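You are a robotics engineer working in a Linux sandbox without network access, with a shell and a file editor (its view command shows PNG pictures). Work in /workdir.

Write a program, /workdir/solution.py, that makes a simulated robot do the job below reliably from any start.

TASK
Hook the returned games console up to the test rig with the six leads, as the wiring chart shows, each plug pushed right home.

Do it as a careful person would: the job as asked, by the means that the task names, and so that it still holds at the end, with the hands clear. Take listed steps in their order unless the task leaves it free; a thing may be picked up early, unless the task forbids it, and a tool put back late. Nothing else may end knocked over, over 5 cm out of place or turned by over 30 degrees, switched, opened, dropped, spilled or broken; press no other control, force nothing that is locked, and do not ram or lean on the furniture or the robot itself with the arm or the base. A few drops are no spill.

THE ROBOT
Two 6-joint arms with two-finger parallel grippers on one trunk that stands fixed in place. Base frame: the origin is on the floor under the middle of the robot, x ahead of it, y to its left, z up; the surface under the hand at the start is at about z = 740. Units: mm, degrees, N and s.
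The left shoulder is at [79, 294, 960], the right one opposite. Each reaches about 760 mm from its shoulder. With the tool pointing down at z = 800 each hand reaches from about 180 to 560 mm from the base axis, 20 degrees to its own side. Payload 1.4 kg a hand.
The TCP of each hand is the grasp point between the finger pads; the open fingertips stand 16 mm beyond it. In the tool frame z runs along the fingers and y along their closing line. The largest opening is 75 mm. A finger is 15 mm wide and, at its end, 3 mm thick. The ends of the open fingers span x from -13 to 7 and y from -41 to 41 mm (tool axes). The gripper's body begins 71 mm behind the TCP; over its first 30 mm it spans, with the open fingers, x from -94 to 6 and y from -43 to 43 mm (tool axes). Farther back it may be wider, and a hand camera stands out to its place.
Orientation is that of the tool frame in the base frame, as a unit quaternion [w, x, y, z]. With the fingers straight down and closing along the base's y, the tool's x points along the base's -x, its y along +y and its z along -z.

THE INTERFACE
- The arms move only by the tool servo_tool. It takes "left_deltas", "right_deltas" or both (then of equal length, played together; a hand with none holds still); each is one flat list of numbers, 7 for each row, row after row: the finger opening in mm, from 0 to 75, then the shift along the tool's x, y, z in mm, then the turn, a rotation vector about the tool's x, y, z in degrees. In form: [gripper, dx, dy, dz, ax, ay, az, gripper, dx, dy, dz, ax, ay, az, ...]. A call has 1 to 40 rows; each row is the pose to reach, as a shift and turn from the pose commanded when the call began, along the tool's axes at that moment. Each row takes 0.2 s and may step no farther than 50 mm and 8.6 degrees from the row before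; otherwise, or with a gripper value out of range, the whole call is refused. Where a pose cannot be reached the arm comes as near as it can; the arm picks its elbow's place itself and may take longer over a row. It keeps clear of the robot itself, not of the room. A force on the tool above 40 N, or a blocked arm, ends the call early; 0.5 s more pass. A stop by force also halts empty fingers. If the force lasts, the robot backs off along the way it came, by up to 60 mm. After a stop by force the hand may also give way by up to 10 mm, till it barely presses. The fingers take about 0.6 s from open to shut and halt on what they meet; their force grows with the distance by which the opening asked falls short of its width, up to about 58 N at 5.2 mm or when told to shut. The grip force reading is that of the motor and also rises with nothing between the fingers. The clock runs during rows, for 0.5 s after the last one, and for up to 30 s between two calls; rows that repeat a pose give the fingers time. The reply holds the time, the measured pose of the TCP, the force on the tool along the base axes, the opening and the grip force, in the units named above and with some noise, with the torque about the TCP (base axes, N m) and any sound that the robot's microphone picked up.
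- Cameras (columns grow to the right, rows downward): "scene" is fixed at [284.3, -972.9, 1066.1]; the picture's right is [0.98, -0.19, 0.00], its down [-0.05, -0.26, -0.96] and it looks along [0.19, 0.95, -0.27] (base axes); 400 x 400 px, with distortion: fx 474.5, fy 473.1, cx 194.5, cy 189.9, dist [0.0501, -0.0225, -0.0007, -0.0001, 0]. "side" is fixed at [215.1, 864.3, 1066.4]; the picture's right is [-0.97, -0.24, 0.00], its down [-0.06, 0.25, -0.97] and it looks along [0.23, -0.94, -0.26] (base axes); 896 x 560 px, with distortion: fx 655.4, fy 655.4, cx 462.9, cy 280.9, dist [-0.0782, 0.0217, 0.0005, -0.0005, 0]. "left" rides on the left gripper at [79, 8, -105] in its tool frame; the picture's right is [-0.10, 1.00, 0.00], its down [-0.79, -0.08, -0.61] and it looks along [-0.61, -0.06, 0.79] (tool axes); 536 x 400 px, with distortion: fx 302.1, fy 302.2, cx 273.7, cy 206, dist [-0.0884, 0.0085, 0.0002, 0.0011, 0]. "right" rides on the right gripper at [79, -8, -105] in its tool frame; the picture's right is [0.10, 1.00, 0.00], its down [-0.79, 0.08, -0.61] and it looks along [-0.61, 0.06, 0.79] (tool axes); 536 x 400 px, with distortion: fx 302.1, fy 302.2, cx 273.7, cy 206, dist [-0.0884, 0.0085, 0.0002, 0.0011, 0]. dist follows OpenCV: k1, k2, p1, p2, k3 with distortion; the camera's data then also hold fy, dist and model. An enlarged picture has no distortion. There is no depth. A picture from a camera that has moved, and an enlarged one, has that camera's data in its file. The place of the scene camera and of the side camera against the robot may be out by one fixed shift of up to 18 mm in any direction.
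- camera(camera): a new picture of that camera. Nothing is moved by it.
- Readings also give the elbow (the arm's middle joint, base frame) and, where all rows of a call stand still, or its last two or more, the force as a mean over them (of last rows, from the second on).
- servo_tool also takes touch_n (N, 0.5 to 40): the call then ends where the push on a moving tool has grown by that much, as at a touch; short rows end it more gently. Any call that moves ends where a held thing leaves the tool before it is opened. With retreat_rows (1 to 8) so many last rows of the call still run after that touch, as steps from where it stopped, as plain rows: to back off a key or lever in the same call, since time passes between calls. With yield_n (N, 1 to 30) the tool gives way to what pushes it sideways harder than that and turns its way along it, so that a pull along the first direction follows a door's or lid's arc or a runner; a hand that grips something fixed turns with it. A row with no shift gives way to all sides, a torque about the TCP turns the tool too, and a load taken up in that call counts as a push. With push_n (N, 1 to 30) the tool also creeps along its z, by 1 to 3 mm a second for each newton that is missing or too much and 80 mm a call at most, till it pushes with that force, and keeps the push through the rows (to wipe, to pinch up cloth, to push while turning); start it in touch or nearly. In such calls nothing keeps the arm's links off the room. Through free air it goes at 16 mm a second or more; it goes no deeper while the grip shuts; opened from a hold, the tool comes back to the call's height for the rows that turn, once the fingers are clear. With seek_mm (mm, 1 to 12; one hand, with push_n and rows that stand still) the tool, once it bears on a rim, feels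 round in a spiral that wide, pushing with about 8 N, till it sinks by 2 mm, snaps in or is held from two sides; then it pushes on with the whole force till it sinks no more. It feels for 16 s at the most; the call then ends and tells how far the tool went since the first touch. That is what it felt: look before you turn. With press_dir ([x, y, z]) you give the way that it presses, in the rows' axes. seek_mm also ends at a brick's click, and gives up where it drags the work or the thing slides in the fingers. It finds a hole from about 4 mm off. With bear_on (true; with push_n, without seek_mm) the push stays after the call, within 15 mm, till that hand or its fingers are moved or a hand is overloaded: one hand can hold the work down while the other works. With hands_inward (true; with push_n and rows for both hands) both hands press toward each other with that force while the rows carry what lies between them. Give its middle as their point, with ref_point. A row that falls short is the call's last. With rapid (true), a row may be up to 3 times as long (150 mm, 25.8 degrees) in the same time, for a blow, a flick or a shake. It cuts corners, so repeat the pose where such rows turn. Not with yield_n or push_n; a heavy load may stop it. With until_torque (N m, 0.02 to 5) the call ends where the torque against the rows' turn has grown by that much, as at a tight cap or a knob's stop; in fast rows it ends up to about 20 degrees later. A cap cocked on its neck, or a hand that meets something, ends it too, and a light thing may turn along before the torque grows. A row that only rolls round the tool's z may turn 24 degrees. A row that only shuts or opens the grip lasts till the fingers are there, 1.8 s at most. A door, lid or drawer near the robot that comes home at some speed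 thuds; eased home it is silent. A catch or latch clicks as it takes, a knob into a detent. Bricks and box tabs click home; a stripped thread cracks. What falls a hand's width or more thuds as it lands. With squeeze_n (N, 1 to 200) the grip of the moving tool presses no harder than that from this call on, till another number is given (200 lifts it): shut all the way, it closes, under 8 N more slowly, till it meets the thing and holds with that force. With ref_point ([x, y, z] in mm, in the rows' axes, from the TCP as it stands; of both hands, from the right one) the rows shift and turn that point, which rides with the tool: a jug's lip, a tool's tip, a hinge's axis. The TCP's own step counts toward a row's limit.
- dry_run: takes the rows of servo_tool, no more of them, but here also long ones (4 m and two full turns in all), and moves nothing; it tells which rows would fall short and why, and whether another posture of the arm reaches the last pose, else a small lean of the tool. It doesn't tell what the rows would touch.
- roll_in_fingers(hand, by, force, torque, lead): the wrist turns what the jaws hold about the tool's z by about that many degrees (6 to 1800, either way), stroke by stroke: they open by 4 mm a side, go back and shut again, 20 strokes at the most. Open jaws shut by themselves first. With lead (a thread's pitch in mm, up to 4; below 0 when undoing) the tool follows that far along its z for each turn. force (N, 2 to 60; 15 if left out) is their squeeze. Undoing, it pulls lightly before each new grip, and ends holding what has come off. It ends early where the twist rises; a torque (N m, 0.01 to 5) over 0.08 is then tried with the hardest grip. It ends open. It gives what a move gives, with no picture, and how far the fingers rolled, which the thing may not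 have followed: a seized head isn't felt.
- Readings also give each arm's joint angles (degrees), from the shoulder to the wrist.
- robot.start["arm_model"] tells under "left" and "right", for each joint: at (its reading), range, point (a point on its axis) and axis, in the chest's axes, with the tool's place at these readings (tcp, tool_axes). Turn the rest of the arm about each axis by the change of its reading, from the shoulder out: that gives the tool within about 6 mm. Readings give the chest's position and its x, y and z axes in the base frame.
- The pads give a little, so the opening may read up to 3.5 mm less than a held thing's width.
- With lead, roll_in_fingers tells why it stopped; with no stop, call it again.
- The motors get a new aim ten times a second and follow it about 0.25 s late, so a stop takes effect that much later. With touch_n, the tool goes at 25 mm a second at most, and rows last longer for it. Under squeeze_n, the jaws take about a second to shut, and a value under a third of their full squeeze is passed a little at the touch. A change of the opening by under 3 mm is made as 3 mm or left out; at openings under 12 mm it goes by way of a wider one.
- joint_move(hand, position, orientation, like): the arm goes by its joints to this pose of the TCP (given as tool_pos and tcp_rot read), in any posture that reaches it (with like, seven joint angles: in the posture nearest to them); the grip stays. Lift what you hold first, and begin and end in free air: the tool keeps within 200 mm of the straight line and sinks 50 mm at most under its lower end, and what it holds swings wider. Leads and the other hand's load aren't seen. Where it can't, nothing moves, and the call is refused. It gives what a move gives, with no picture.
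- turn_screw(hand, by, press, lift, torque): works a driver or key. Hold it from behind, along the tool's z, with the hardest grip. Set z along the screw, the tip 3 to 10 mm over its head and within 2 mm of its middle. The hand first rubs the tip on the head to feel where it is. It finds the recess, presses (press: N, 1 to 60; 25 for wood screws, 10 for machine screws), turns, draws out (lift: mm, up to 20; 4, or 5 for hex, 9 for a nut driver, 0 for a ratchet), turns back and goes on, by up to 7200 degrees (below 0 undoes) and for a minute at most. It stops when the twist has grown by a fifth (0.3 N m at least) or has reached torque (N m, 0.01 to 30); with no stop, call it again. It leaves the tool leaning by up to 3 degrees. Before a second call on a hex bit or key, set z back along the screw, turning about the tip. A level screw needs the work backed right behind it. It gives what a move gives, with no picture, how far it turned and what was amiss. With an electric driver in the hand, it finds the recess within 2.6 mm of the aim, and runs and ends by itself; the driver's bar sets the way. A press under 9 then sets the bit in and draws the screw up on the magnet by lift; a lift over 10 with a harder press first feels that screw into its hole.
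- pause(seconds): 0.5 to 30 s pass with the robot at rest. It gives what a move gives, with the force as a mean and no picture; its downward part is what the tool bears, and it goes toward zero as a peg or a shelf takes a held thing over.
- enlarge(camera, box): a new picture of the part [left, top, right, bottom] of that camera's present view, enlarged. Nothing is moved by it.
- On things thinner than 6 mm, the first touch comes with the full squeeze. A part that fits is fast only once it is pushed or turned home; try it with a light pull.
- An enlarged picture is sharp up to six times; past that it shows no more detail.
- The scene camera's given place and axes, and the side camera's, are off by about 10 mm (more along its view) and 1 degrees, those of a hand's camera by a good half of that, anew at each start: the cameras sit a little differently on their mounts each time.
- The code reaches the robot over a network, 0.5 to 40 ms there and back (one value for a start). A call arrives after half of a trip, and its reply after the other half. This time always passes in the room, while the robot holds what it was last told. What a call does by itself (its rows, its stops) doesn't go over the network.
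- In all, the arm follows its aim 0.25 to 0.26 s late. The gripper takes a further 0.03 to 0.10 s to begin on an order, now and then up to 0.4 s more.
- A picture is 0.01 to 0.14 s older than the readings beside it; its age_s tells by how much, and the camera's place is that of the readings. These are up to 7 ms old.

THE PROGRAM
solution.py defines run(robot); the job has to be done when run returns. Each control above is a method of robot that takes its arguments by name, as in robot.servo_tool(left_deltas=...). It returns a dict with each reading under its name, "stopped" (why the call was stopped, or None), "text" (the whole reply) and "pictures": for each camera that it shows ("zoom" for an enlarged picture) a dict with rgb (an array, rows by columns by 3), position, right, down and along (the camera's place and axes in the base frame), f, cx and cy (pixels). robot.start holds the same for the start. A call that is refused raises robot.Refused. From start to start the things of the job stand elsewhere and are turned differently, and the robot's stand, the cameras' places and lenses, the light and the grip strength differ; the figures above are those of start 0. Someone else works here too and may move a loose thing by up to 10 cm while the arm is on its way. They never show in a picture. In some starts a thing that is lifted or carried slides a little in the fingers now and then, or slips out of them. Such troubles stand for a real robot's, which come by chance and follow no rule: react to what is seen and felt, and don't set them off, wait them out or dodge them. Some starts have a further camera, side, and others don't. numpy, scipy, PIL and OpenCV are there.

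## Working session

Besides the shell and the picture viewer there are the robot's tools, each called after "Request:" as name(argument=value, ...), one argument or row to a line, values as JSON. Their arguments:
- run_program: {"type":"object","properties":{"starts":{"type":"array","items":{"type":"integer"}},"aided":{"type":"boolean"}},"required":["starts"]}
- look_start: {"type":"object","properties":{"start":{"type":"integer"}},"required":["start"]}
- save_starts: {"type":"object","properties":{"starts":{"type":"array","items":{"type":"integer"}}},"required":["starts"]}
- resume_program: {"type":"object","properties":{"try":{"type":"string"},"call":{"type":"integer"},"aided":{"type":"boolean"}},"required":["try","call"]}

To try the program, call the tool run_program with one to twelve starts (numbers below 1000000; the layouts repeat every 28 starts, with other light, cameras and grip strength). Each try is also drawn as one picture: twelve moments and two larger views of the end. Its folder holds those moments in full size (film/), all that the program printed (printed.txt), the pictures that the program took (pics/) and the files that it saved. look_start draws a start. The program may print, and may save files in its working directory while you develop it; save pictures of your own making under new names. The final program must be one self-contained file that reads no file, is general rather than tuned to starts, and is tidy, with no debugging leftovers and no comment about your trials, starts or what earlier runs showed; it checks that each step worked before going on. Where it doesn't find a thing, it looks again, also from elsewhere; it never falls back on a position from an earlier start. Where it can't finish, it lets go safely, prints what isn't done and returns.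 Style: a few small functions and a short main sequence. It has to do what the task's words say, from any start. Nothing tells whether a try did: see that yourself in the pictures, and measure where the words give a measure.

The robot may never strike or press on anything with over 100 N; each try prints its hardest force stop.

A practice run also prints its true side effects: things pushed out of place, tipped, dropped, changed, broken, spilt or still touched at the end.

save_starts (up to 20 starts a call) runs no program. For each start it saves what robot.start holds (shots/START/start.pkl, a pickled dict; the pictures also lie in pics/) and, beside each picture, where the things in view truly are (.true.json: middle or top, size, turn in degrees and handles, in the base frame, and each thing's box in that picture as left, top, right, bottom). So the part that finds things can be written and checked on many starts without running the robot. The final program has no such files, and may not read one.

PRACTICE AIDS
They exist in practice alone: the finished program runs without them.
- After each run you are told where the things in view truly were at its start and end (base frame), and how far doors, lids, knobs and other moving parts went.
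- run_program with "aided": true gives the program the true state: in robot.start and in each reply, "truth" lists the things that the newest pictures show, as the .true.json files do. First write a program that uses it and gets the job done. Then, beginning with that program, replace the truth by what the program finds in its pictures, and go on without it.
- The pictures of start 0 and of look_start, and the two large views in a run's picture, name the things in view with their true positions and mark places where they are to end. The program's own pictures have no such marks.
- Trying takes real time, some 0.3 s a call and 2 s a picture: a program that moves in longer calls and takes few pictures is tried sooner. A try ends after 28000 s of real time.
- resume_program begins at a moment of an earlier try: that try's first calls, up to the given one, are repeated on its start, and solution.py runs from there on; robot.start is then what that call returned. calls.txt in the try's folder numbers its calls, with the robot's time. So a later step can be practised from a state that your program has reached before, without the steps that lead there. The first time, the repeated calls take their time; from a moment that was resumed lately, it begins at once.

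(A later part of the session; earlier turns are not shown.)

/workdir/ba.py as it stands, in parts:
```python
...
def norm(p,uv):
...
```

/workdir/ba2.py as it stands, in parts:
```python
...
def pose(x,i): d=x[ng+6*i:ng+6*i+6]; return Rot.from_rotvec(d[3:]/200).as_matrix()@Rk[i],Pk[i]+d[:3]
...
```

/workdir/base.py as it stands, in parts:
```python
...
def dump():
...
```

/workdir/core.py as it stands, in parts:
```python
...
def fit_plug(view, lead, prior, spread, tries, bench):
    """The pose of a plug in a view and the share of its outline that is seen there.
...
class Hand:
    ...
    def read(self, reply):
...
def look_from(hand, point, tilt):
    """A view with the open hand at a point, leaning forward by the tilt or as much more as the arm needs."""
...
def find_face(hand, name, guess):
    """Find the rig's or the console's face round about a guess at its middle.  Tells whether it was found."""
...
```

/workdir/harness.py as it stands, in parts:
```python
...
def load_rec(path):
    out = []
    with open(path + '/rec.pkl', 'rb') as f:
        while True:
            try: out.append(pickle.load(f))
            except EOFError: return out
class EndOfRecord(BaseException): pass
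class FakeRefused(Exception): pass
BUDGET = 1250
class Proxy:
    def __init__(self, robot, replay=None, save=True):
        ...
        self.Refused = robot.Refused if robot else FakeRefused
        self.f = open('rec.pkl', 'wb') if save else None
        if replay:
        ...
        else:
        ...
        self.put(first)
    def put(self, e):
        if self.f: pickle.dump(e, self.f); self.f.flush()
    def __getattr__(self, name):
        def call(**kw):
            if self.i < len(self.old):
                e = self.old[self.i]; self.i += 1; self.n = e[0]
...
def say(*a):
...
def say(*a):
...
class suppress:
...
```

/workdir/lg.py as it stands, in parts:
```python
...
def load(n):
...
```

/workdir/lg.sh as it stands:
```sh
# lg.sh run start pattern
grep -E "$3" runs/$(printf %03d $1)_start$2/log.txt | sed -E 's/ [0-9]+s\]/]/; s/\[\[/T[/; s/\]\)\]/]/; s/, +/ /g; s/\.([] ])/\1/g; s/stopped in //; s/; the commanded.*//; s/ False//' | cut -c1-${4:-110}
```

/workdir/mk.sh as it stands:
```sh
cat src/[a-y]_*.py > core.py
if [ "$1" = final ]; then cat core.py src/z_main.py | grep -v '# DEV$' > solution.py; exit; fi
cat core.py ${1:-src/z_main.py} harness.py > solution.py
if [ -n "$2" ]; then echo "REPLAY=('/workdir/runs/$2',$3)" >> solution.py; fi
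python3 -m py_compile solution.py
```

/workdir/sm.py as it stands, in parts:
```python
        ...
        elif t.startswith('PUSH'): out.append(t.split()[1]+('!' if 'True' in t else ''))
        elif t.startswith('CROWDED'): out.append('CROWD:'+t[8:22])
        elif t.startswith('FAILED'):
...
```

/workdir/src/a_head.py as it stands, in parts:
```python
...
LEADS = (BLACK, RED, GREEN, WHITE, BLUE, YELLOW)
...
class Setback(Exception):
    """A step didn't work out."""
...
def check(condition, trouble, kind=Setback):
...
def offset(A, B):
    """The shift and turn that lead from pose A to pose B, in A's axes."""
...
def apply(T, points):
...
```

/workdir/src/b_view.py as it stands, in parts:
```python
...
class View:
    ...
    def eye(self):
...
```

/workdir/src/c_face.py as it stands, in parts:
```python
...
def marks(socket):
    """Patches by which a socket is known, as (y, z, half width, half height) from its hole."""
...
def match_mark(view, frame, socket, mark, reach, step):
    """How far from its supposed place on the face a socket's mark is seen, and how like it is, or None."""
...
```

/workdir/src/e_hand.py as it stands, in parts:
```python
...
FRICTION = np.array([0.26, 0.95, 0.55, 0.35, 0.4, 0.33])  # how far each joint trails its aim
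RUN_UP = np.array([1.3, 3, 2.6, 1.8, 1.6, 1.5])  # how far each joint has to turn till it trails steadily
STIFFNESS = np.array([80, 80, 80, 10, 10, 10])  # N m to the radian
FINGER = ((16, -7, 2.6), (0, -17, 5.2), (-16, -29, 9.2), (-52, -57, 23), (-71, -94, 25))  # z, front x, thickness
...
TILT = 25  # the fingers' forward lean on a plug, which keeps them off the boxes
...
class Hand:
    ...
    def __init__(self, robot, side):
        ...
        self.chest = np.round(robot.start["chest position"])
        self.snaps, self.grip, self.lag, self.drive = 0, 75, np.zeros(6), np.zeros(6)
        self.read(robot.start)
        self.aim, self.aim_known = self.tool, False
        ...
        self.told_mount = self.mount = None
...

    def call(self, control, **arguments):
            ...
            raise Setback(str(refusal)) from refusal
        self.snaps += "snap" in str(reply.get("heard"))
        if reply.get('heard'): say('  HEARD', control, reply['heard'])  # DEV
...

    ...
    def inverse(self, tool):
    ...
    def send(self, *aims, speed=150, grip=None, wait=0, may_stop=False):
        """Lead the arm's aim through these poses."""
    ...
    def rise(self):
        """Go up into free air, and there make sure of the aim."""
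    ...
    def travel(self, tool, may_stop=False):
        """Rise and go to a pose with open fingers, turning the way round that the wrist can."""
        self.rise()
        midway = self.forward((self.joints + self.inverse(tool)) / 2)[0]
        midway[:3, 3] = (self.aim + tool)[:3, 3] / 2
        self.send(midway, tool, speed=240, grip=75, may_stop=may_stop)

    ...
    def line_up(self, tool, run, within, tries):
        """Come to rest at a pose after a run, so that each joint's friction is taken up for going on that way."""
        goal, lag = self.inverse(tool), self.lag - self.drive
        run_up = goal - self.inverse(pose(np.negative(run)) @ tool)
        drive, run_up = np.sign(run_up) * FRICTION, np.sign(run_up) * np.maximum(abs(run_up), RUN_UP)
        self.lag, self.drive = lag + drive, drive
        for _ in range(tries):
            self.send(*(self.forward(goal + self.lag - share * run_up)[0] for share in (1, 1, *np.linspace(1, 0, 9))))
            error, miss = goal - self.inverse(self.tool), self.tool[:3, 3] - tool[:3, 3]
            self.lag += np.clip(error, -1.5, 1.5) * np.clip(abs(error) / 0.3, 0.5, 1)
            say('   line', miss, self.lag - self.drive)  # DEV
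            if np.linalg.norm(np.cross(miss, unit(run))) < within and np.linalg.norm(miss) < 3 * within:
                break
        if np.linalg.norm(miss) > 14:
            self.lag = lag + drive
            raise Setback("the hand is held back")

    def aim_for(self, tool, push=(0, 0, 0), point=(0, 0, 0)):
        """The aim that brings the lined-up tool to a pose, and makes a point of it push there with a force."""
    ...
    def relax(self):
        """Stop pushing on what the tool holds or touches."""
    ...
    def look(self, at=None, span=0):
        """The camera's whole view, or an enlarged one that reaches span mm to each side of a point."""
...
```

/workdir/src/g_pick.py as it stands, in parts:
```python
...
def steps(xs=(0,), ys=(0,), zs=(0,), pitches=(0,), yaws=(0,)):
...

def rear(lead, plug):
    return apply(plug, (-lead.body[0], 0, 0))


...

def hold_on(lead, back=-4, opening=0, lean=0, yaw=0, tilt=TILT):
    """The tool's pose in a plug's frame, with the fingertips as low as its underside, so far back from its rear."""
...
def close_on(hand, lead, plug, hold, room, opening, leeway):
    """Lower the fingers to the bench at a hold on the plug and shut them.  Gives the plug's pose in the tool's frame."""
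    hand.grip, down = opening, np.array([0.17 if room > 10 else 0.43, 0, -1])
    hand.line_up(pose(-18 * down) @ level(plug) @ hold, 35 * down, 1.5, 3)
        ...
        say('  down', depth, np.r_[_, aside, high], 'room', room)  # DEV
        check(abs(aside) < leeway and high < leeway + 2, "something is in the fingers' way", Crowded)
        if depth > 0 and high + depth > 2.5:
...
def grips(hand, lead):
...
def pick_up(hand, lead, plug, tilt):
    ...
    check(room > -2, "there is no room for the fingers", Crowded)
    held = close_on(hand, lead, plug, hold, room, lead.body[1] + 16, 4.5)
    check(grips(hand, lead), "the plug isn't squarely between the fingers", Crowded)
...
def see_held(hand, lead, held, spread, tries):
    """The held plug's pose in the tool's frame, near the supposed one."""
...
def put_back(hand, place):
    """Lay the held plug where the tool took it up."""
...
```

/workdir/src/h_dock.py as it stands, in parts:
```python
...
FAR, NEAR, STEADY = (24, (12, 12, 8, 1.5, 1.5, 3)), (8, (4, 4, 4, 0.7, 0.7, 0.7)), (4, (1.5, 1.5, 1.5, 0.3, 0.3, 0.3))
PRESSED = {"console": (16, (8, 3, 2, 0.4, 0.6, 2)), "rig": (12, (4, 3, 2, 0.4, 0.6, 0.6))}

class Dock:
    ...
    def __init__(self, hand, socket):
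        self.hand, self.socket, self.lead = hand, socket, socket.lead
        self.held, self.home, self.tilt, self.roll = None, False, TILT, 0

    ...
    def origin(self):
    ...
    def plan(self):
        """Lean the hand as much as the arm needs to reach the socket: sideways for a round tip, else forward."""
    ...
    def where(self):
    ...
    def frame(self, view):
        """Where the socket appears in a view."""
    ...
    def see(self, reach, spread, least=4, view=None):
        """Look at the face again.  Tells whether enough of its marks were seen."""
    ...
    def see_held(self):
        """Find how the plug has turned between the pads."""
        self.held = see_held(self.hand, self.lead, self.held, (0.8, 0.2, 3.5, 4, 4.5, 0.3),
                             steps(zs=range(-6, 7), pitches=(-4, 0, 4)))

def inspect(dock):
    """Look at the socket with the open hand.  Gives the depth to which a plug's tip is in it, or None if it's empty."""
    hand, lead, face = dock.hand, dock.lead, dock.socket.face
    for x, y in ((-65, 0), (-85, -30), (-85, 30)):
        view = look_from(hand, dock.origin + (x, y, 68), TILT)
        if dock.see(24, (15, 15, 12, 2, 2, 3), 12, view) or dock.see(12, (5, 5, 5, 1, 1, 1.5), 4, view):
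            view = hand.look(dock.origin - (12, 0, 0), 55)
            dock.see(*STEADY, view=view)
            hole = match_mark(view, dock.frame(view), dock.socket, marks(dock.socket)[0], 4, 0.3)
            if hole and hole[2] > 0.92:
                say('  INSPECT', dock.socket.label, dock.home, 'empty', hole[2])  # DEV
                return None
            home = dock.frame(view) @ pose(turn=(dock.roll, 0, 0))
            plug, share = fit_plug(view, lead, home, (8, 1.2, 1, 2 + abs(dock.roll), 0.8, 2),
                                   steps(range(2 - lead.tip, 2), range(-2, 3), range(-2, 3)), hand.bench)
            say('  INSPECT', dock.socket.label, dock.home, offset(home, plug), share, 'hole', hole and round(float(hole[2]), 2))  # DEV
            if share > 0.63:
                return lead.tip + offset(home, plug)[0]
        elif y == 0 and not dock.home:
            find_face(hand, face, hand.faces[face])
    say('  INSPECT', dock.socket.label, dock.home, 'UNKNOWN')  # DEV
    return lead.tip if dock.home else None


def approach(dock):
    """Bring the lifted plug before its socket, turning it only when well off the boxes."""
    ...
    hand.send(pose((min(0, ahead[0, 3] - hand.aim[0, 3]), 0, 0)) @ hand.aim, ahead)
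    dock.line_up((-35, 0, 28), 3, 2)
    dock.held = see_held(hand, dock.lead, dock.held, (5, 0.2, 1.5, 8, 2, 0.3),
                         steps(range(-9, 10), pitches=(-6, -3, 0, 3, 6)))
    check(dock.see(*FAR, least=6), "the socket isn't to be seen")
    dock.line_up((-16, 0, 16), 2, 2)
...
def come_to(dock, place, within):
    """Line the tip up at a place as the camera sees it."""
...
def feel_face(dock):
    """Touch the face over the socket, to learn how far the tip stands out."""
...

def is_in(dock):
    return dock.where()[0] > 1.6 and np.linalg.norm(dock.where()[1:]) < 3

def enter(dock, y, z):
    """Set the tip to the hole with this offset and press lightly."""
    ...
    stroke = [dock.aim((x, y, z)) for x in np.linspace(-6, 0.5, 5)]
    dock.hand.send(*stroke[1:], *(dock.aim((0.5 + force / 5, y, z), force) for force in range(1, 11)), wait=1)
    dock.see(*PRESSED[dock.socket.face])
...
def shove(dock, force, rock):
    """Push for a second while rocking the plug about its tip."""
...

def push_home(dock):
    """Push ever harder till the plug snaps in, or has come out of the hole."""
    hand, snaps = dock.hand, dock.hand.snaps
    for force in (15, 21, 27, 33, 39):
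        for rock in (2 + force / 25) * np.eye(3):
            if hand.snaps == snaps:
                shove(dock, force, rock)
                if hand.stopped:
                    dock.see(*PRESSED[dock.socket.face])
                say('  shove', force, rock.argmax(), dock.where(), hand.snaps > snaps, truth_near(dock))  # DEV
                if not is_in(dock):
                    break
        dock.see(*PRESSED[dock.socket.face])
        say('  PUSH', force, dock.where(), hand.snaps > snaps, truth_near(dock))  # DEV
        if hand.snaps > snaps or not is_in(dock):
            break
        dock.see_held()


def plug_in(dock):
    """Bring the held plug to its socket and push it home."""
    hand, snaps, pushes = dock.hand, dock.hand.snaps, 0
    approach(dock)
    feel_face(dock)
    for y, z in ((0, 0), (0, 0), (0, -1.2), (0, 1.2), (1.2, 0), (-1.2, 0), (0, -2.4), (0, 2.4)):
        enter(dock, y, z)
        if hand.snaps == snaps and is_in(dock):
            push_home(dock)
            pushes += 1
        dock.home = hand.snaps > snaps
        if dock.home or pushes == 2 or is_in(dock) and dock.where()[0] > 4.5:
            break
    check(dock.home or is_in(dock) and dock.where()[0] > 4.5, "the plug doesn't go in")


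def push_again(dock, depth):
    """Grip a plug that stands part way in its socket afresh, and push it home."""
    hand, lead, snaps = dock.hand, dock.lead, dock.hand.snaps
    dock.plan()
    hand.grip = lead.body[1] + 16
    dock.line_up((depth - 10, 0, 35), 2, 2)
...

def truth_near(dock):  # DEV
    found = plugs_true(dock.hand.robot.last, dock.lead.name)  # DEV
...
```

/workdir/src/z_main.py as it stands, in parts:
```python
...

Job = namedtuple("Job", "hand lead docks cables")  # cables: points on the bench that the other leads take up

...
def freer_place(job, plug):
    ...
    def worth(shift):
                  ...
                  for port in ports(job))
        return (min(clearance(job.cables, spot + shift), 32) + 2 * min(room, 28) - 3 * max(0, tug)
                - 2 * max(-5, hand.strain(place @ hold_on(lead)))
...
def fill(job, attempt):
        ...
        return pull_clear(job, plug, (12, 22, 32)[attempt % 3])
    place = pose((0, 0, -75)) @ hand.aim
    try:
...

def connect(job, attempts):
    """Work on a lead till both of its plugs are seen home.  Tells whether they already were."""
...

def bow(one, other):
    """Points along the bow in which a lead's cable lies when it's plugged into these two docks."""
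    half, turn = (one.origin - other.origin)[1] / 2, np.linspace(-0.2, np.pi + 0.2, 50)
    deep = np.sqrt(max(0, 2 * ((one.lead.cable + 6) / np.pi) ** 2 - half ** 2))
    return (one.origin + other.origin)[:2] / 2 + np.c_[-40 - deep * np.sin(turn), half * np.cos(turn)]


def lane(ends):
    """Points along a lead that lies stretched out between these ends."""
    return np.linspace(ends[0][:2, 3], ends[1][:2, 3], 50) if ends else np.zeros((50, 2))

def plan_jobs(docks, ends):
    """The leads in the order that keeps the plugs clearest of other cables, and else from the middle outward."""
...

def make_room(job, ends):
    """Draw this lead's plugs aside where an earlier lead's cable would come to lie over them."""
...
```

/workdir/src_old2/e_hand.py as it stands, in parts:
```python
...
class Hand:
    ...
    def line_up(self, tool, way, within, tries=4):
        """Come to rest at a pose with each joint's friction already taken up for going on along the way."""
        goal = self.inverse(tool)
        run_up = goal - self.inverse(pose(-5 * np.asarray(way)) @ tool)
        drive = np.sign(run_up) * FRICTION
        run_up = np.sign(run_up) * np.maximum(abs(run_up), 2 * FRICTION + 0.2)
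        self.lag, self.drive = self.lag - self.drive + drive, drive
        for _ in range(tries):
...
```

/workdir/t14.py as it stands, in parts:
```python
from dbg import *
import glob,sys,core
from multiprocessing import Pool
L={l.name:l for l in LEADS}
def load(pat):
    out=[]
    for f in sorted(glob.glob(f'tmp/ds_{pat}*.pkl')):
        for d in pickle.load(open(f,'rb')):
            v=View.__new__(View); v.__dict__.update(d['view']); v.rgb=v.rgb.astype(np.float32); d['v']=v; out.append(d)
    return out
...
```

```bash
cd /workdir; ls shots/22 shots/22/pics; python3 - <<'E'
import json,glob
for s in (22,25,13):
    f=sorted(glob.glob(f'shots/{s}/**/*scene*.true.json',recursive=True))[0]
    t=json.load(open(f)); t=t['things'] if isinstance(t,dict) else t
    print(s,[(x['name'],x.get('centre'),x.get('size')) for x in t if 'plug' not in x['name'] and 'lead' not in x['name']])
E
```

```text
shots/22:
pics
start.pkl

shots/22/pics:
000_left.json
000_left.png
000_left.true.json
000_right.json
000_right.png
000_right.true.json
000_scene.json
000_scene.png
000_scene.true.json
000_side.json
000_side.png
000_side.true.json
22 []
25 []
13 []
```

```bash
cd /workdir; python3 - <<'E'
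import json,glob
for s in (22,):
  for f in glob.glob(f'shots/{s}/pics/*.true.json'):
    t=json.load(open(f)); t=t['things'] if isinstance(t,dict) else t
    print(f[-20:],[x['name'] for x in t])
print(open('shots/22/pics/000_side.true.json').read()[:700])
E
cat rp.py pv.py mont.py | head -80
```

```text
s/000_side.true.json ['black lead', 'black plug', 'black plug', 'red lead', 'red plug', 'red plug', 'green lead', 'green plug', 'green plug', 'white lead', 'white plug', 'white plug', 'blue lead', 'blue plug', 'blue plug', 'yellow lead']
/000_scene.true.json ['black lead', 'black plug', 'black plug', 'red lead', 'red plug', 'red plug', 'green lead', 'green plug', 'green plug', 'white lead', 'white plug', 'white plug', 'blue lead', 'blue plug', 'blue plug', 'yellow lead']
/000_right.true.json ['black lead', 'black plug', 'black plug', 'red lead', 'red plug', 'red plug', 'green lead', 'green plug', 'green plug', 'white lead', 'white plug', 'white plug', 'blue lead', 'blue plug', 'blue plug', 'yellow lead']
s/000_left.true.json ['black lead', 'black plug', 'black plug', 'red lead', 'red plug', 'red plug', 'green lead', 'green plug', 'green plug', 'white lead', 'white plug', 'white plug', 'blue lead', 'blue plug', 'blue plug', 'yellow lead']
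{"time_s": 0.0, "things": [{"name": "black lead", "centre": [395.0, 128.0, 742.0], "corners": [[379.0, -57.0, 746.0], [379.0, -57.0, 746.0], [410.0, 312.0, 746.0], [410.0, 312.0, 746.0]], "top_z": 746.0, "box": [379, 281, 420, 310]}, {"name": "black plug", "centre": [412.0, 336.0, 746.0], "size": [13.0, 13.0, 52.0], "yaw": -5.0, "tilt": 90, "foot_top_z": [740.0, 753.0]}, {"name": "black plug", "centre": [377.0, -80.0, 746.0], "size": [13.0, 13.0, 52.0], "yaw": 175.0, "tilt": 90, "foot_top_z": [740.0, 753.0], "box": [420, 308, 431, 318]}, {"name": "red lead", "centre": [426.0, -11.0, 743.0], "corners": [[375.0, -186.0, 746.0], [375.0, -186.0, 746.0], [479.0, 164.0, 746.0], [479.0, 164.0, 746.
"""offline replay: python3 rp.py run_dir [upto]; executes solution.py on the record with hooks drawing into IMS"""
import sys, os, numpy as np
def replay(run_dir, upto=10**9, hook=None, path='solution.py', **over):
    g={'__name__':'sol'}; exec(compile(open(path).read(),path,'exec'),g)
    px=g['Proxy'](None,('/workdir/runs/'+run_dir,upto),save=False); g['PX']=px; g.update(over)
    if hook: hook(g)
    try: g['_main'](px)
    except g['EndOfRecord']: pass
    return g
"""pv.py cols scale run.start:calls : raw pictures from the record"""
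exec(open('harness.py').read().split('class EndOfRecord')[0].replace('import pickle','import numpy as np, cv2, pickle'))
import sys
from mont import mont
ims=[];lab=[]
for a in sys.argv[3:]:
    run,calls=a.split(':'); r,s=run.split('.'); rec=load_rec(f'runs/{int(r):03d}_start{s}')
    for n in eval(calls+','):
        while not (isinstance(rec[n][3],dict) and rec[n][1] in('camera','enlarge')): n-=1
        p=list(_unpack(rec[n][3])['pictures'].values())[0]; im=(255*(p['rgb']/255)**.8).astype(np.uint8)
        ims.append(cv2.resize(im,(536,400),interpolation=cv2.INTER_AREA)[::-1,::-1].copy()); lab.append(f'{run}:{n}')
mont(ims,'tmp/a.png',int(sys.argv[1]),float(sys.argv[2]),lab)
import sys, numpy as np
from PIL import Image, ImageDraw
def mont(files, out, cols=3, scale=1.0, labels=None):
    ims=[f if isinstance(f,Image.Image) else (Image.fromarray(f) if isinstance(f,np.ndarray) else Image.open(f).convert('RGB')) for f in files]
    ims=[i.resize((int(i.width*scale),int(i.height*scale)),Image.LANCZOS) for i in ims]
    w=max(i.width for i in ims);h=max(i.height for i in ims)
    rows=(len(ims)+cols-1)//cols
    M=Image.new('RGB',(w*cols,h*rows))
    for k,i in enumerate(ims):
        M.paste(i,((k%cols)*w,(k//cols)*h))
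        l=labels[k] if labels else (files[k][-24:] if isinstance(files[k],str) else str(k))
        ImageDraw.Draw(M).text(((k%cols)*w+3,(k//cols)*h+3),l,fill=(255,0,255))
    M.save(out)
if __name__=='__main__':
    mont(sys.argv[4:],sys.argv[1],int(sys.argv[2]),float(sys.argv[3]))
```

```bash
cd /workdir; grep -l seek_mm *.py runs/*/solution.py | head -20; grep -h -B3 -A6 seek_mm e*.py | head -60; grep -h -i "seek\|felt" runs/0*/printed.txt | head -20 | cut -c1-250
```

```text
e9.py
runs/014_start0/solution.py
    def rep(n): say(n, 'rel', rel(), 'F', h.force, plugs_true(robot.last, lead.name)[:1], extra())
    h.send(pose(rig[:3, 0] * 9) @ h.aim, speed=25); rep('touch')
    d = (h.tool[:3, :3].T @ rig[:3, 0]).tolist()
    h.send(h.aim, wait=2, push_n=25, seek_mm=8, press_dir=d); rep('seek')
    side_zoom(robot, apply(rig, [-20, s.y, 0]), 60); h.look(apply(rig, [-10, s.y, 0]), 30)
    h.send(h.aim, wait=20, push_n=30, press_dir=d); rep('push')
    side_zoom(robot, apply(rig, [-20, s.y, 0]), 60); h.look(apply(rig, [-10, s.y, 0]), 30)
[28 44s] seek rel [-1.7  1.  -4.1  1.3 11.5 -1. ] F [-15.4  -0.7   3.2] [(array([516., 187., 776.]), 0.0, 85)] ['the left tool went since the first touch: [0.8, 0.0, 1.6]']
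```

```bash
cd /workdir; cat > t40.py <<'E'
import re,glob,sys,numpy as np,collections
num=lambda s:[float(x) for x in re.findall(r'-?\d+\.?\d*(?:e-?\d+)?',s)]
out=collections.defaultdict(list)
for d in sorted(glob.glob('runs/%s_start*'%sys.argv[1])):
    again=set();faces=[]
    for l in open(d+'/log.txt'):
        t=l.split('] ',1)[1]
        if t.startswith('face'): faces.append(int(t.split()[-1]))
        m=re.match(r'INSPECT (.*) True (.*)',t)
        if m and m[1] not in again:
            v=num(m[2])
            out[m[1]].append('%.0f/%.0f/%d'%(v[0],v[6]*10,faces[-1]) if len(v)>6 else m[2][:5])
        if t.startswith('== again'): again.add(' '.join(t.split()[2:-1]))
for k,v in out.items(): print(k,' '.join(v))
E
python3 t40.py 028
```

```text
DC IN -2/8/6 -2/7/6 -2/8/6 -2/9/6 -1/7/3 -8/7/0 -0/6/2 -0/8/2 0/9/2 0/9/7 1/6/0 -7/8/0 1/9/3 -2/8/2 -7/6/2 -10/8/0 -0/10/4 0/9/4 0/9/3 0/9/2 1/10/3 0/9/2 1/7/3 0/7/2 1/9/3 1/9/2 0/10/3
DC OUT 2/9/7 -2/8/7 2/8/7 1/8/7 -1/9/8 -0/9/7 -0/9/7 -0/9/7 -1/9/7 0/9/7 -0/9/7 0/9/7 1/8/7 1/8/7 1/8/7 0/7/7 1/8/7 1/8/7 -0/8/8 2/8/7 0/8/7
AUDIO IN 0/8/11 -1/8/11 -2/8/11 -0/8/11 1/8/11 -4/8/11 -3/8/11 -2/9/10 -2/10/11 -1/10/9 -1/9/9 -2/9/11 -1/9/11 -4/9/11 -1/10/11 -0/8/11 -0/9/11 -2/8/11 -1/9/11 -1/10/11
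AUDIO -0/10/13 -2/8/5 -1/9/13 -1/9/13 0/10/13 -3/8/3 -2/9/13 -1/9/13 -12/2/0 -1/10/6 -2/10/14 -1/10/14 -1/10/14 -2/7/4 -1/10/13 -1/10/13 -1/10/13 -1/10/13 -3/9/3 -0/10/3 -4/9/13 -1/8/14 -2/10/4 -4/9/4 -1/10/13 -1/10/13 -1/9/13 -1/9/13 -1/10/13 -1/9/4 -1/10/4 -0/9/3 -0/9/9 -2/9/14 -1/9/14 -8/9/5
VIDEO -1/7/3 -2/8/3 -2/8/3 -3/9/3 -4/8/5 -3/10/5 -2/9/3 -2/9/3 -2/10/8 -2/8/7 -4/10/4 -2/8/8 -8/10/0 -1/9/11 -2/9/11 -2/10/11 -4/10/10 -1/8/3 -2/9/4 -2/9/4 -5/7/0 -1/9/7 -2/9/6 -3/10/7 -1/9/12 -3/10/11 -4/9/0 -1/9/7 -2/9/6 -3/10/6 -3/10/7 -3/10/7 -4/10/2 -5/10/3 -1/8/8 -3/10/7 -3/9/1 -2/8/4 -1/9/7 -2/10/8 -2/10/8 -3/10/8
USB 1 -1/8/8 -4/7/8 -3/9/3 -5/9/3 -3/7/3 -5/8/8 -5/9/8 -4/8/8 -5/9/8 -4/8/7 -2/7/7 -2/8/3 -3/7/3 -4/9/11 -4/9/11 -5/9/8 -4/8/3 -2/8/3 -3/8/4 -5/8/8 -5/9/8 -3/9/4 -8/9/3 -4/8/11 -4/8/11 -6/8/11
DRIVE -3/8/3 -3/9/3 -5/8/4 -3/9/3 -2/10/4 -4/8/4 -4/9/4 -5/8/4 -5/8/4 -5/8/4 -5/8/4 -4/8/4 -3/8/3 -3/9/4
USB 2 -1/10/6 -3/10/6 -2/10/11 -3/9/11 -2/10/6 -3/8/5 -1/10/11 -2/10/11 -2/10/7 -2/10/7 -3/10/7 -10/10/0 -1/10/11 -3/10/11 -1/9/10 -3/10/10 -4/10/6 -4/10/6 -2/10/6 -3/10/6 -9/9/0 -1/10/6 -2/10/6 -4/10/6 -1/10/11 -3/10/11
STICK -2/9/4 -1/10/5 -2/8/4 -2/9/5 -2/10/4 -1/9/5 -2/9/4 -2/9/4 -2/9/4 -2/9/4 -1/10/4 -1/8/4
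NET -1/10/2 -2/9/0 -2/10/0 -4/10/2 -2/10/0 -2/10/2 -0/10/0 -1/10/2 -2/10/6 -2/10/6 -3/10/0 -1/10/0 -1/10/2 -4/10/0 -2/10/0 -2/10/0
NET IN -2/9/5 -2/10/5 -2/9/6 -2/9/6 -1/9/5 -3/9/6 -2/9/6 -1/10/5 -1/10/5 -2/9/6 -2/8/6 -2/8/6 -2/9/6 -2/9/6 -1/9/6 -2/9/6 -2/9/6 -2/9/6 -2/9/6 -2/9/6 -1/9/6 -2/9/6 -2/9/6 -2/9/6 -2/9/6 -2/10/5 -3/8/5 -2/8/4
VIDEO IN -1/9/8 -2/10/8 -3/8/10 -1/9/10 -1/10/10 -3/10/10 -2/10/10 -1/10/11 -1/9/10 -2/10/10 -2/10/8 -2/10/8 -2/9/8 -2/10/11 -2/9/11 -2/9/10 -1/8/10 -1/9/10
```

```bash
cd /workdir; sh lg.sh 28 45 '^\[(45[0-9]|46[0-9]|47[0-2]|49[2-9]|500) ' 110; grep -h "console face\|rig face" runs/028_start45/log.txt
```

```text
[450] blue [(2.08 477 -606 -90) (1.76 511 -150 89) (0.21 542 -605 -80)]
[450] ends [(398.1768427030571) (313.6446771226918)] -48.83 -47.38
[450] try blue [511.5 -150.5] 90.0
[450] hold -4 (-12 0 25) 1.0
[453] plug [507.9 -154.2 746.6] 90.56 [-2.7 0.6 1.6 -0.2 0.8 0.6] 0.97
[453] tail 0.92 1
[453] hold -4 (-12 0 25) 4.06
[454] line [-0.5 0.9 1.1] [-0.1 -0.2 -0.2 -0.1 -0.2 -0.2]
[455] plug [507.7 -154 746.6] 90.39 [0.2 0.2 0 -0 -0.2 -0.2] 0.97
[455] == blue USB 2 [507.7 -154 ] 90.39
[455] plan USB 2 25 0
[455] hold -4 (-12 0 25) 4.45
[456] line [-1.6 0.9 8.6] [-0 1 -0.1 -1.6 0.4 -0.2]
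[457] line [2 -3.8 -5.1] [0.3 0.2 -0.1 -0.8 -0.2 -0.2]
[458] line [-0.3 2.8 9.5] [0.1 1.5 0 -2 0.2 -0.2]
[459] plug [508.6 -155.1 746.4] 90.46 [-1 -0.9 -0.2 -0.2 -0.2 0.1] 0.97
[460] down -7 [3.2 3.9 18.8] room 4.45
[460] CROWDED something is in the fingers' way
[461] hold -4 (-12 0 25) 4.45
[464] plug [507.5 -153.8 746.6] 90.56 [-4.5 0.6 1.6 0.3 0.2 -4.4] 0.97
[464] tail 0.9 1
[464] hold -4 (-12 0 25) 4.45
[465] line [2.2 1.5 -11.3] [-0.2 0 -0 -0.5 -0.3 -0.2]
[466] plug [507.7 -154 746.4] 90.43 [-0.3 -0.1 -0.2 -0.3 0.3 -0.1] 0.97
[466] hold 12 (-9 0 25) 8.5
[466] PULL blue [507.9 -186 ] [486.3 -198.5] 21.54 34.83 -36.69 -35.51
[467] line [1.1 -1.3 -1.7] [0.1 -0.2 -0.1 0 -0.1 0.1]
[468] plug [506.2 -155.3 746.7] 90.2 [-1.3 1.5 0.3 -0.4 0 -0.2] 0.92
[469] down -7 [0.8 -0.1 0.7] room 8.5
[470] down 5 [1.3 -7.8 0.8] room 8.5
[471] width -11.7
[492] blue [(1.73 498 -614 -90) (1.16 487 -156 89)]
[492] ends [(407.2255867357303) (304.65864257684507)] -44.23 -37.39
[492] try blue [487 -156.2] 90.0
[492] hold -4 (0 0 25) 11.93
[495] plug [483 -136.8 735.8] 93.9 [17.6 6.4 -9.2 -0.6 -4 8.9] 0.66
[495] tail 0.94 2
[495] hold -4 (0 0 25) 12.39
[496] line [-0.5 0.3 -1 ] [0.1 -0.2 -0.2 0.2 -0 0.1]
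[497] plug [485.3 -134.1 729.6] 93.35 [2.1 -2.4 -6.4 -0.1 0.3 -0.5] 0.67
[497] == blue USB 2 [485.3 -134.1] 93.35
[497] plan USB 2 25 0
[497] hold -4 (0 0 25) 10.59
[498] line [-9.3 -2.4 21.4] [0.1 1.3 1 -1.3 0.1 -0.4]
[499] line [-9.3 -1.1 18 ] [0.2 2.8 1.1 -2.8 0.9 -1 ]
[500] line [-8.4 0.3 15 ] [0.2 4.3 1.8 -4.3 1.5 -1.2]
[500] FAILED connect the hand is held back
[12 11s] rig face [536.9 166. 774.6 -1.2 -0.6 2.8] 21
[14 17s] console face [526. -69.8 770.8 -0.8 2.1 2.8] 22
[35 36s] rig face [536.8 -452.2 774.8 -0.2 -0.5 3.9] 26
[37 39s] console face [535.4 -200.2 772.4 0.1 1.6 3.9] 28
[969 1209s] console face [530.2 -72. 773.1 -1.7 1.6 2.4] 11
[970 1209s] console face [531.1 -71.5 774.3 -1.6 1.5 2.7] 9
[972 1222s] console face [536.5 -66.7 776.6 -1.5 1.4 2.9] 13
[974 1229s] console face [527.8 -69.9 772. -1.6 2.1 2.3] 11
[976 1237s] console face [536. -68.1 774.4 -1.8 1.6 2.8] 11
[1078 1354s] console face [531.3 -73.8 773.6 -2. 1.4 2.2] 13
[1079 1354s] console face [532.6 -72.1 773.3 -2. 1.6 2.2] 12
[1081 1367s] console face [537.7 -67.3 775.4 -1.7 1.1 2.7] 11
[1083 1374s] console face [529.2 -71.3 772.4 -2.1 1.4 1.9] 13
[1085 1382s] console face [535.5 -70.2 775.8 -1.8 1.1 2.7] 12
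[1099 1404s] console face [530.4 -73.1 773.2 -1.8 1.6 2.3] 13
[1100 1404s] console face [532.2 -71.9 773.4 -2. 1.5 2.2] 11
[1102 1418s] console face [537.4 -67.4 776.1 -1.6 1.1 2.7] 10
[1104 1425s] console face [529.3 -71.9 772.7 -1.9 1. 2.4] 11
[1106 1433s] console face [535.2 -69.1 775.6 -1.6 1.6 2.7] 10
```

```bash
cd /workdir; sh lg.sh 28 30 '^\[(55[7-9]|56[0-9]|57[01]) ' 110; echo; sh lg.sh 28 39 '^\[(54[4-9]|55[0-5]) ' 110; echo; sh lg.sh 28 46 '^\[(89[1-9]|90[0-4]) ' 110; echo;  sh lg.sh 28 53 '^\[(107[4-9]|108[0-5]) ' 110; echo; sh lg.sh 28 30 '^\[(66[0-9]|670) ' 110
```

```text
[557] plug [475.2 -60.2 752.5] -85.42 [-0.7 0.1 -1.2 -0.8 -0 -0 ] 0.98
[557] == red VIDEO [475.2 -60.2] -85.42
[557] plan VIDEO 25 0
[557] hold -4 (0 0 25) 21.26
[558] line [-1.5 2.1 -3 ] [-0.1 0.1 -1.1 0.5 0 0 ]
[559] line [1.9 -0.2 2 ] [-0 0 -0.4 0 -0 0.2]
[560] line [-1.1 -0.4 -0.7] [-0.1 -0 -0.4 -0 -0.1 -0.1]
[561] plug [476.8 -57.7 751.9] -85.34 [-2.4 1.9 -0.4 0 -0.8 0.1] 1.0
[562] down -7 [-0.9 -0.1 -0.1] room 21.26
[563] down 5 [-1.5 -0.2 -1.2] room 21.26
[564] width -0.8
[567] line [1.7 -0.8 1.5] [-0 -0.3 0.4 -0.5 0.2 -0 ]
[568] held [2.1 -0.4 -0.3 -1.3 -1.7 0.1] 0.87 w -0.8
[569] face [-0.4 3 7.2 1.9 1 -0.3] 3
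[571] FAILED connect the socket isn't to be seen

[544] plug [459.7 418.7 749.6] 66.19 [-2.7 -0.9 -0.5 -0.5 0.3 -0.2] 0.93
[544] == red VIDEO IN [459.7 418.7] 66.19
[544] plan VIDEO IN 25 0
[544] hold -4 (0 0 25) 50.06
[545] line [-0.6 0.3 -0.1] [0 -0.3 -0.4 0.2 0 0 ]
[546] plug [455.6 417.3 749.9] 66.29 [-3 3.2 0.5 -0.3 -0.3 0.1] 0.92
[547] down -7 [1 -0.1 1.9] room 50.06
[548] down 5 [0.9 0.4 0.1] room 50.06
[549] width -0.4
[552] line [-5 31.6 -2.7] [1.5 -0.8 -0.4 -0.1 -1.5 0.6]
[553] line [-4.5 29.1 -0.9] [2.9 -0.8 -0.6 -0.2 -3 1.3]
[555] FAILED connect the hand is held back

[891] plug [422 17.5 756.5] 80.8 [-2.2 -1.4 -1.4 0 -0.3 0.2] 0.98
[891] == yellow NET [422 17.5] 80.8
[891] plan NET 25 0
[891] hold -4 (0 0 25) 87.01
[892] line [1.3 0.4 0.4] [-0 -0.3 -0.1 0.2 -0 0 ]
[893] plug [417.8 16 755.8] 80.89 [-2.2 4 -0.2 0.4 -0.5 0 ] 0.97
[894] down -7 [1.9 -2 2.3] room 87.01
[895] down 5 [2.4 -1.4 1.3] room 87.01
[896] width -0.5
[899] line [-1.1 11.7 0.8] [-0.5 -0.4 0.1 1.2 1.5 0.8]
[900] line [0.7 8.4 1.7] [-0.8 -0.4 0.2 2.2 2.6 0 ]
[901] held [1.6 0 0.5 2 -0.8 -0 ] 0.82 w -0.8
[902] face [-0.3 -1.7 10 -3.6 1.5 -0.5] 2
[904] FAILED connect the socket isn't to be seen

[1074] plug [460.7 -207 748.1] 35.25 [1.5 -0.2 -2.8 0.2 -1.2 0.4] 0.78
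[1074] == white USB 1 [460.7 -207 ] 35.25
[1074] plan USB 1 25 0
[1074] hold -4 (0 0 25) 65.07
[1075] line [-0.7 0.5 0 ] [0 -0.2 -0.3 0.1 0 0 ]
[1076] plug [455.7 -209.6 750.1] 34.99 [-5.7 0.6 1.8 0.1 1.2 -0.2] 0.84
[1077] down -7 [0.5 0.5 0.1] room 65.07
[1078] down 5 [0.3 0.1 -1.9] room 65.07
[1079] width -0.8
[1082] line [-10.2 -16.3 -7.3] [0.5 -0.6 -0.8 -1.4 -1.5 0.3]
[1083] line [-7.4 -12.7 -5 ] [0.9 -0.9 -0.9 -2.9 -3 0.5]
[1085] FAILED connect the hand is held back

[660] plug [478.1 343.6 743.4] 71.44 [-0.1 1.6 0.4 -1.3 1.7 -0.1] 0.93
[660] == red VIDEO IN [478.1 343.6] 71.44
[660] plan VIDEO IN 25 0
[660] hold -4 (0 0 25) 28.08
[661] line [3.7 0.5 7.8] [-0.1 0.8 0.3 -0.8 -0.2 -0.3]
[662] line [1.3 0.1 4.4] [-0.2 1.5 0.3 -0.9 -0.6 -0.1]
[663] line [1.6 -1.2 3.7] [-0.3 1.8 0.7 -1.5 -0.6 -0 ]
[664] plug [477 345.5 741.6] 71.55 [1.6 1.7 -1.6 0 -0.5 0.1] 0.96
[665] down -7 [-1.3 -1.9 12.8] room 28.08
[665] CROWDED something is in the fingers' way
[666] hold -4 (0 0 25) 28.08
[669] plug [478.9 340.5 743.2] 71.49 [-1.7 -0.4 -2.8 -0.4 2.9 1.5] 0.81
[669] tail 1.0 1
[669] hold -4 (0 0 25) 27.3
[670] line [-5.4 0.5 -16.8] [-0.1 0.3 -0.4 0 -0.2 -0.2]
[670] FAILED connect the hand is held back
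```

```bash
cd /workdir; rm -rf src_old5; cp -r src src_old5; python3 - <<'E'
import re
def sub(f,a,b):
    s=open(f).read(); assert s.count(a)==1,(f,a,s.count(a)); open(f,'w').write(s.replace(a,b))
# harness
sub('harness.py','''    with open(path + '/rec.pkl', 'rb') as f:
        while True:
            try: out.append(pickle.load(f))
            except EOFError: return out
''','''    import glob
    for name in sorted(glob.glob(path + '/rec_*.pkl')):
        with open(name, 'rb') as f:
            while True:
                try: out.append(pickle.load(f))
                except EOFError: break
    return out
''')
sub('harness.py',"open('rec.pkl', 'wb') if save else None","open('rec_000.pkl', 'wb') if save else None; self.part = 0")
sub('harness.py',"        if self.f: pickle.dump(e, self.f); self.f.flush()\n","""        if self.f:
            pickle.dump(e, self.f); self.f.flush()
            if self.f.tell() > 25e6: self.f.close(); self.part += 1; self.f = open('rec_%03d.pkl' % self.part, 'wb')
""")
sub('harness.py','BUDGET = 1250','BUDGET = 1700')
# lag
sub('src/e_hand.py',"        self.snaps, self.grip, self.lag, self.drive = 0, 75, np.zeros(6), np.zeros(6)\n",
"        self.snaps, self.grip, self.lag, self.drive, self.sags = 0, 75, np.zeros(6), np.zeros(6), [np.zeros(6)]\n")
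sub('src/e_hand.py',"        self.rise()\n        midway","        self.rise()\n        self.lag = np.median(self.sags, 0) + self.drive\n        midway")
sub('src/e_hand.py','''        goal, lag = self.inverse(tool), self.lag - self.drive
        run_up = goal - self.inverse(pose(np.negative(run)) @ tool)
        drive, run_up = np.sign(run_up) * FRICTION, np.sign(run_up) * np.maximum(abs(run_up), RUN_UP)
        self.lag, self.drive = lag + drive, drive
''','''        goal = self.inverse(tool)
        run_up = goal - self.inverse(pose(np.negative(run)) @ tool)
        drive, run_up = np.sign(run_up) * FRICTION, np.sign(run_up) * np.maximum(abs(run_up), RUN_UP)
        self.lag, self.drive = self.lag - self.drive + drive, drive
''')
sub('src/e_hand.py','''            self.lag += np.clip(error, -1.5, 1.5) * np.clip(abs(error) / 0.3, 0.5, 1)
''','''            self.lag += np.clip(error, -2, 2) * np.clip(abs(error) / 0.3, 0.5, 1)
            self.lag = drive + np.clip(self.lag - drive, -MOST_SAG, MOST_SAG)
''')
sub('src/e_hand.py','''                break
        if np.linalg.norm(miss) > 14:
            self.lag = lag + drive
            raise Setback("the hand is held back")
''','''                self.sags.append(self.lag - drive)
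                break
        check(np.linalg.norm(miss) < 16, "the hand is held back")
''')
sub('src/e_hand.py',"STIFFNESS =","MOST_SAG = np.array([2, 2.5, 2.5, 6, 6, 4])  # how far each joint's aim may be set off against a load\nSTIFFNESS =")
# descent
sub('src/g_pick.py',"np.array([0.17 if room > 10 else 0.43, 0, -1])","np.array([0 if room > 12 else 0.43, 0, -1])")
sub('src/g_pick.py','check(abs(aside) < leeway and high < leeway + 2,','check(abs(aside) < leeway and high < leeway,')
sub('src/g_pick.py','lead.body[1] + 16, 4.5)','lead.body[1] + 16, 6.5)')
E
grep -n "def plug_in" -A 32 src/h_dock.py | head -5
```

```text
176:def plug_in(dock):
177-    """Bring the held plug to its socket and push it home."""
178-    hand, snaps, pushes = dock.hand, dock.hand.snaps, 0
179-    approach(dock)
180-    feel_face(dock)
```

```bash
cd /workdir; python3 - <<'E'
def sub(f,a,b):
    s=open(f).read(); assert s.count(a)==1,(f,a,s.count(a)); open(f,'w').write(s.replace(a,b))
def cut(f,a,b,new):
    s=open(f).read(); i=s.index(a); j=s.index(b,i); open(f,'w').write(s[:i]+new+s[j:])
e,g,h,z='src/e_hand.py','src/g_pick.py','src/h_dock.py','src/z_main.py'
sub(e,"self.snaps, self.grip, self.lag, self.drive, self.sags = 0, 75,","self.snapped, self.grip, self.lag, self.drive, self.sags = False, 75,")
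sub(e,'self.snaps += "snap" in','self.snapped |= "snap" in')
sub(h,'PRESSED = {','ASKEW = 24, (20, 20, 15, 4, 4, 5)\nPRESSED = {')
sub(h,"self.held, self.home, self.tilt, self.roll = None, False, TILT, 0","self.held, self.rest, self.home, self.tilt, self.roll = None, None, False, TILT, 0")
sub(h,"(0.8, 0.2, 3.5, 4, 4.5, 0.3)","(0.8, 0.2, 2.8, 4, 4.5, 0.3)")
sub(h,"    dock.line_up((-35, 0, 28), 3, 2)\n","    dock.line_up((-35, 0, 28), 3, 4)\n")
sub(h,'check(dock.see(*FAR, least=6), "the socket','check(dock.see(*FAR, least=6) or dock.see(*ASKEW, least=6), "the socket')
sub(h,'''def is_in(dock):
    return dock.where()[0] > 1.6 and''','''def is_in(dock, depth=1.6):
    return dock.where()[0] > depth and''')
sub(h,"for force in range(1, 11)), wait=1)","for force in range(1, 11)), wait=1,\n                   may_stop=True)")
cut(h,"def push_home","def truth_near",'''def push_home(dock):
    """Push ever harder till the plug snaps in, or has come out of the hole."""
    hand = dock.hand
    for force in (15, 21, 27, 33, 39):
        for rock in (2 + force / 25) * np.eye(3):
            shove(dock, force, rock)
            if hand.stopped:
                dock.see(*PRESSED[dock.socket.face])
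            say('  shove', force, rock.argmax(), dock.where(), hand.snapped, truth_near(dock))  # DEV
            if hand.snapped or not is_in(dock):
                break
        dock.see(*PRESSED[dock.socket.face])
        say('  PUSH', force, dock.where(), hand.snapped, truth_near(dock))  # DEV
        if hand.snapped or not is_in(dock):
            break
        dock.see_held()


def plug_in(dock):
    """Bring the held plug to its socket and push it till it snaps home or stands well in."""
    hand, pushes = dock.hand, 0
    approach(dock)
    feel_face(dock)
    for y, z in ((0, 0), (0, 0), (0, -1.2), (0, 1.2), (1.2, 0), (-1.2, 0)):
        enter(dock, y, z)
        if is_in(dock) and not hand.snapped:
            push_home(dock)
            pushes += 1
        if hand.snapped or pushes == 2 or is_in(dock, WELL_IN):
            break


def push_again(dock, depth):
    """Grip a plug that stands part way in its socket afresh, and push it home."""
    hand, lead = dock.hand, dock.lead
    dock.plan()
    hand.grip = lead.body[1] + 16
    dock.line_up((depth - 10, 0, 35), 2, 2)
    dock.see(*NEAR)
    come_to(dock, (depth, 0, 0), 0.8)
    hand.send(hand.aim, grip=0, wait=3)
    check(grips(hand, lead), "the plug isn't squarely between the fingers")
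    push_home(dock)


def serve(dock, work, *arguments):
    """Work on a plug and note whether it snapped home.  One that won't stay in its socket is laid back on the bench."""
    hand, hand.snapped = dock.hand, False
    with suppress(Setback):
        work(dock, *arguments)
    hand.relax()
    dock.home = hand.snapped
    say('  DONE', dock.home, dock.where())  # DEV
    if not dock.home and not is_in(dock, WELL_IN) and hand.grip == 0 and hand.opening > 3:
        put_back(hand, dock.rest)


''')
sub(h,"PRESSED = {","WELL_IN = 4  # how deep a tip has to be in its hole for the plug to stay there by itself\nPRESSED = {")
cut(z,"    place = pose((0, 0, -75)) @ hand.aim","def connect",'''    dock.rest = pose((0, 0, -75)) @ hand.aim
    serve(dock, plug_in)


def tend(job, attempt):
    """Look at a lead's two sockets and do the next thing that they need.  Tells whether both plugs were home."""
    for dock in job.docks:
        depth = inspect(dock)
        dock.home = dock.home and depth is not None
        if depth is not None and not dock.home and dock.rest is not None:
            say('== again', dock.socket.label, depth)  # DEV
            serve(dock, push_again, depth)
            return False
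    if all(dock.home for dock in job.docks):
        return True
    fill(job, attempt)
    return False


''')
cut(g,"def rear(","def hold_on",'''def grip_spot(lead, plug):
    return apply(plug, (6 - lead.body[0], 0, 0))


def clearance(taken, point):
    """How far a point lies from the nearest of these points on the bench."""
    return np.linalg.norm(np.reshape(taken, (-1, 2)) - point[:2], axis=1).min(initial=99)


''')
s=open(z).read().replace('rear(','grip_spot(').replace('job.cables','job.taken').replace('"hand lead docks cables")  # cables:','"hand lead docks taken")  # taken:'); open(z,'w').write(s)
cut(z,"def bow(","def lane",'''def bow(one, other):
    """Points that a lead takes up when it's plugged into these two docks: its cable's bow, and room by its plugs."""
    half, turn = (one.origin - other.origin)[1] / 2, np.linspace(0, np.pi, 50)
    deep = np.sqrt(max(0, 2 * ((one.lead.cable + 6) / np.pi) ** 2 - half ** 2))
    cable = (one.origin + other.origin)[:2] / 2 + np.c_[-40 - deep * np.sin(turn), half * np.cos(turn)]
    return [*cable, *(dock.origin[:2] + (x, y) for dock in (one, other) for x in (-55, -35, -15) for y in (-14, 0, 14))]


''')
cut(z,"def plan_jobs","def make_room",'''def hindrance(first, later, ends):
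    """How much it hampers the work to plug in the first pair of docks before the later one."""
    def crowding(lead, taken, room):
        return sum(max(0, room - clearance(taken, grip_spot(lead, plug))) ** 2 for plug in ends[lead])

    lead, taken, cable = later[0].lead, bow(*first), lane(ends[later[0].lead])
    detours = [sum(np.linalg.norm(dock.origin[:2] - (40, 0) - point) for dock in later) - lead.cable
               for point in taken if clearance(cable, point) < 7]
    inward = 0 < later[0].socket.y / first[0].socket.y < 1
    return (crowding(lead, taken, 40) + 8 * crowding(first[0].lead, cable, first[0].lead.body[1] / 2 + 16)
            + 0.1 * (max([40] + detours) - 40) ** 2 + 120 * inward)


def plan_jobs(docks, ends):
    """The leads in the order that keeps each clearest of the other cables, and else from the middle outward."""
    pairs = {lead: [dock for dock in docks if dock.lead is lead] for lead in LEADS}
    costs = {(a, b): hindrance(pairs[a], pairs[b], ends) for a, b in itertools.permutations(LEADS, 2)}
    order = min(itertools.permutations(LEADS), key=lambda leads: sum(map(costs.get, itertools.combinations(leads, 2))))
    say('order', [lead.name for lead in order], [(a.name, b.name, int(costs[a, b])) for a, b in itertools.combinations(order, 2) if costs[a, b] > 150])  # DEV
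    return [Job(pairs[lead][0].hand, lead, pairs[lead], [point for first in order[:k] for point in bow(*pairs[first])])
            for k, lead in enumerate(order)]


''')
sub(z,"job.taken.extend(lane(ends[lead]) for lead in LEADS if lead is not job.lead)","job.taken.extend(point for lead in LEADS if lead is not job.lead for point in lane(ends[lead]))")
cut(h,"def inspect","def approach",'''def inspect(dock):
    """Look at the socket with the open hand.  Gives the depth to which a plug's tip is in it, or None if it's empty."""
    hand, lead, face = dock.hand, dock.lead, dock.socket.face
    for x, y in ((-65, 0), (-85, -30), (-85, 30)):
        view = look_from(hand, dock.origin + (x, y, 68), TILT)
        if dock.see(24, (15, 15, 12, 2, 2, 3), 12, view) or dock.see(12, (5, 5, 5, 1, 1, 1.5), 4, view):
            view = hand.look(dock.origin - (12, 0, 0), 55)
            dock.see(*STEADY, view=view)
            hole = match_mark(view, dock.frame(view), dock.socket, marks(dock.socket)[0], 4, 0.3)
            if hole and hole[2] > 0.92:
                say('  INSPECT', dock.socket.label, dock.home, 'empty', hole[2])  # DEV
                return None
            home = dock.frame(view) @ pose(turn=(dock.roll, 0, 0))
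            plug, share = fit_plug(view, lead, home, (8, 1.2, 1, 2 + abs(dock.roll), 0.8, 2),
                                   steps(range(2 - lead.tip, 2), range(-2, 3), range(-2, 3)), hand.bench)
            say('  INSPECT', dock.socket.label, dock.home, offset(home, plug), share, 'hole', hole and round(float(hole[2]), 2))  # DEV
            if share > 0.63:
                return lead.tip + offset(home, plug)[0]
        elif y == 0 and not dock.home:
            find_face(hand, face, hand.faces[face])
    say('  INSPECT', dock.socket.label, dock.home, 'UNKNOWN')  # DEV
    return lead.tip if dock.home else None


''')
E
sed -i "s/elif t.startswith('CROWDED')/elif t.startswith('DONE False'): out.append('X')\n        elif t.startswith('CROWDED')/" sm.py
sh mk.sh; python3 lint.py; grep -n "snaps\|rear(" src/*
```

```text
undefined set()
unused {'live', '__exit__', '__init__', '__enter__', '__getattr__'}
src/h_dock.py:161:    """Push ever harder till the plug snaps in, or has come out of the hole."""
src/h_dock.py:179:    """Bring the held plug to its socket and push it till it snaps home or stands well in."""
```

```bash
cd /workdir; python3 - <<'E'
f='src/h_dock.py';s=open(f).read()
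s=s.replace("    hand, hand.snapped = dock.hand, False\n","    hand = dock.hand\n    hand.snapped = False\n");open(f,'w').write(s)
E
sh mk.sh; python3 lint.py
```

```text
undefined set()
unused {'live', '__init__', '__enter__', '__exit__', '__getattr__'}
```

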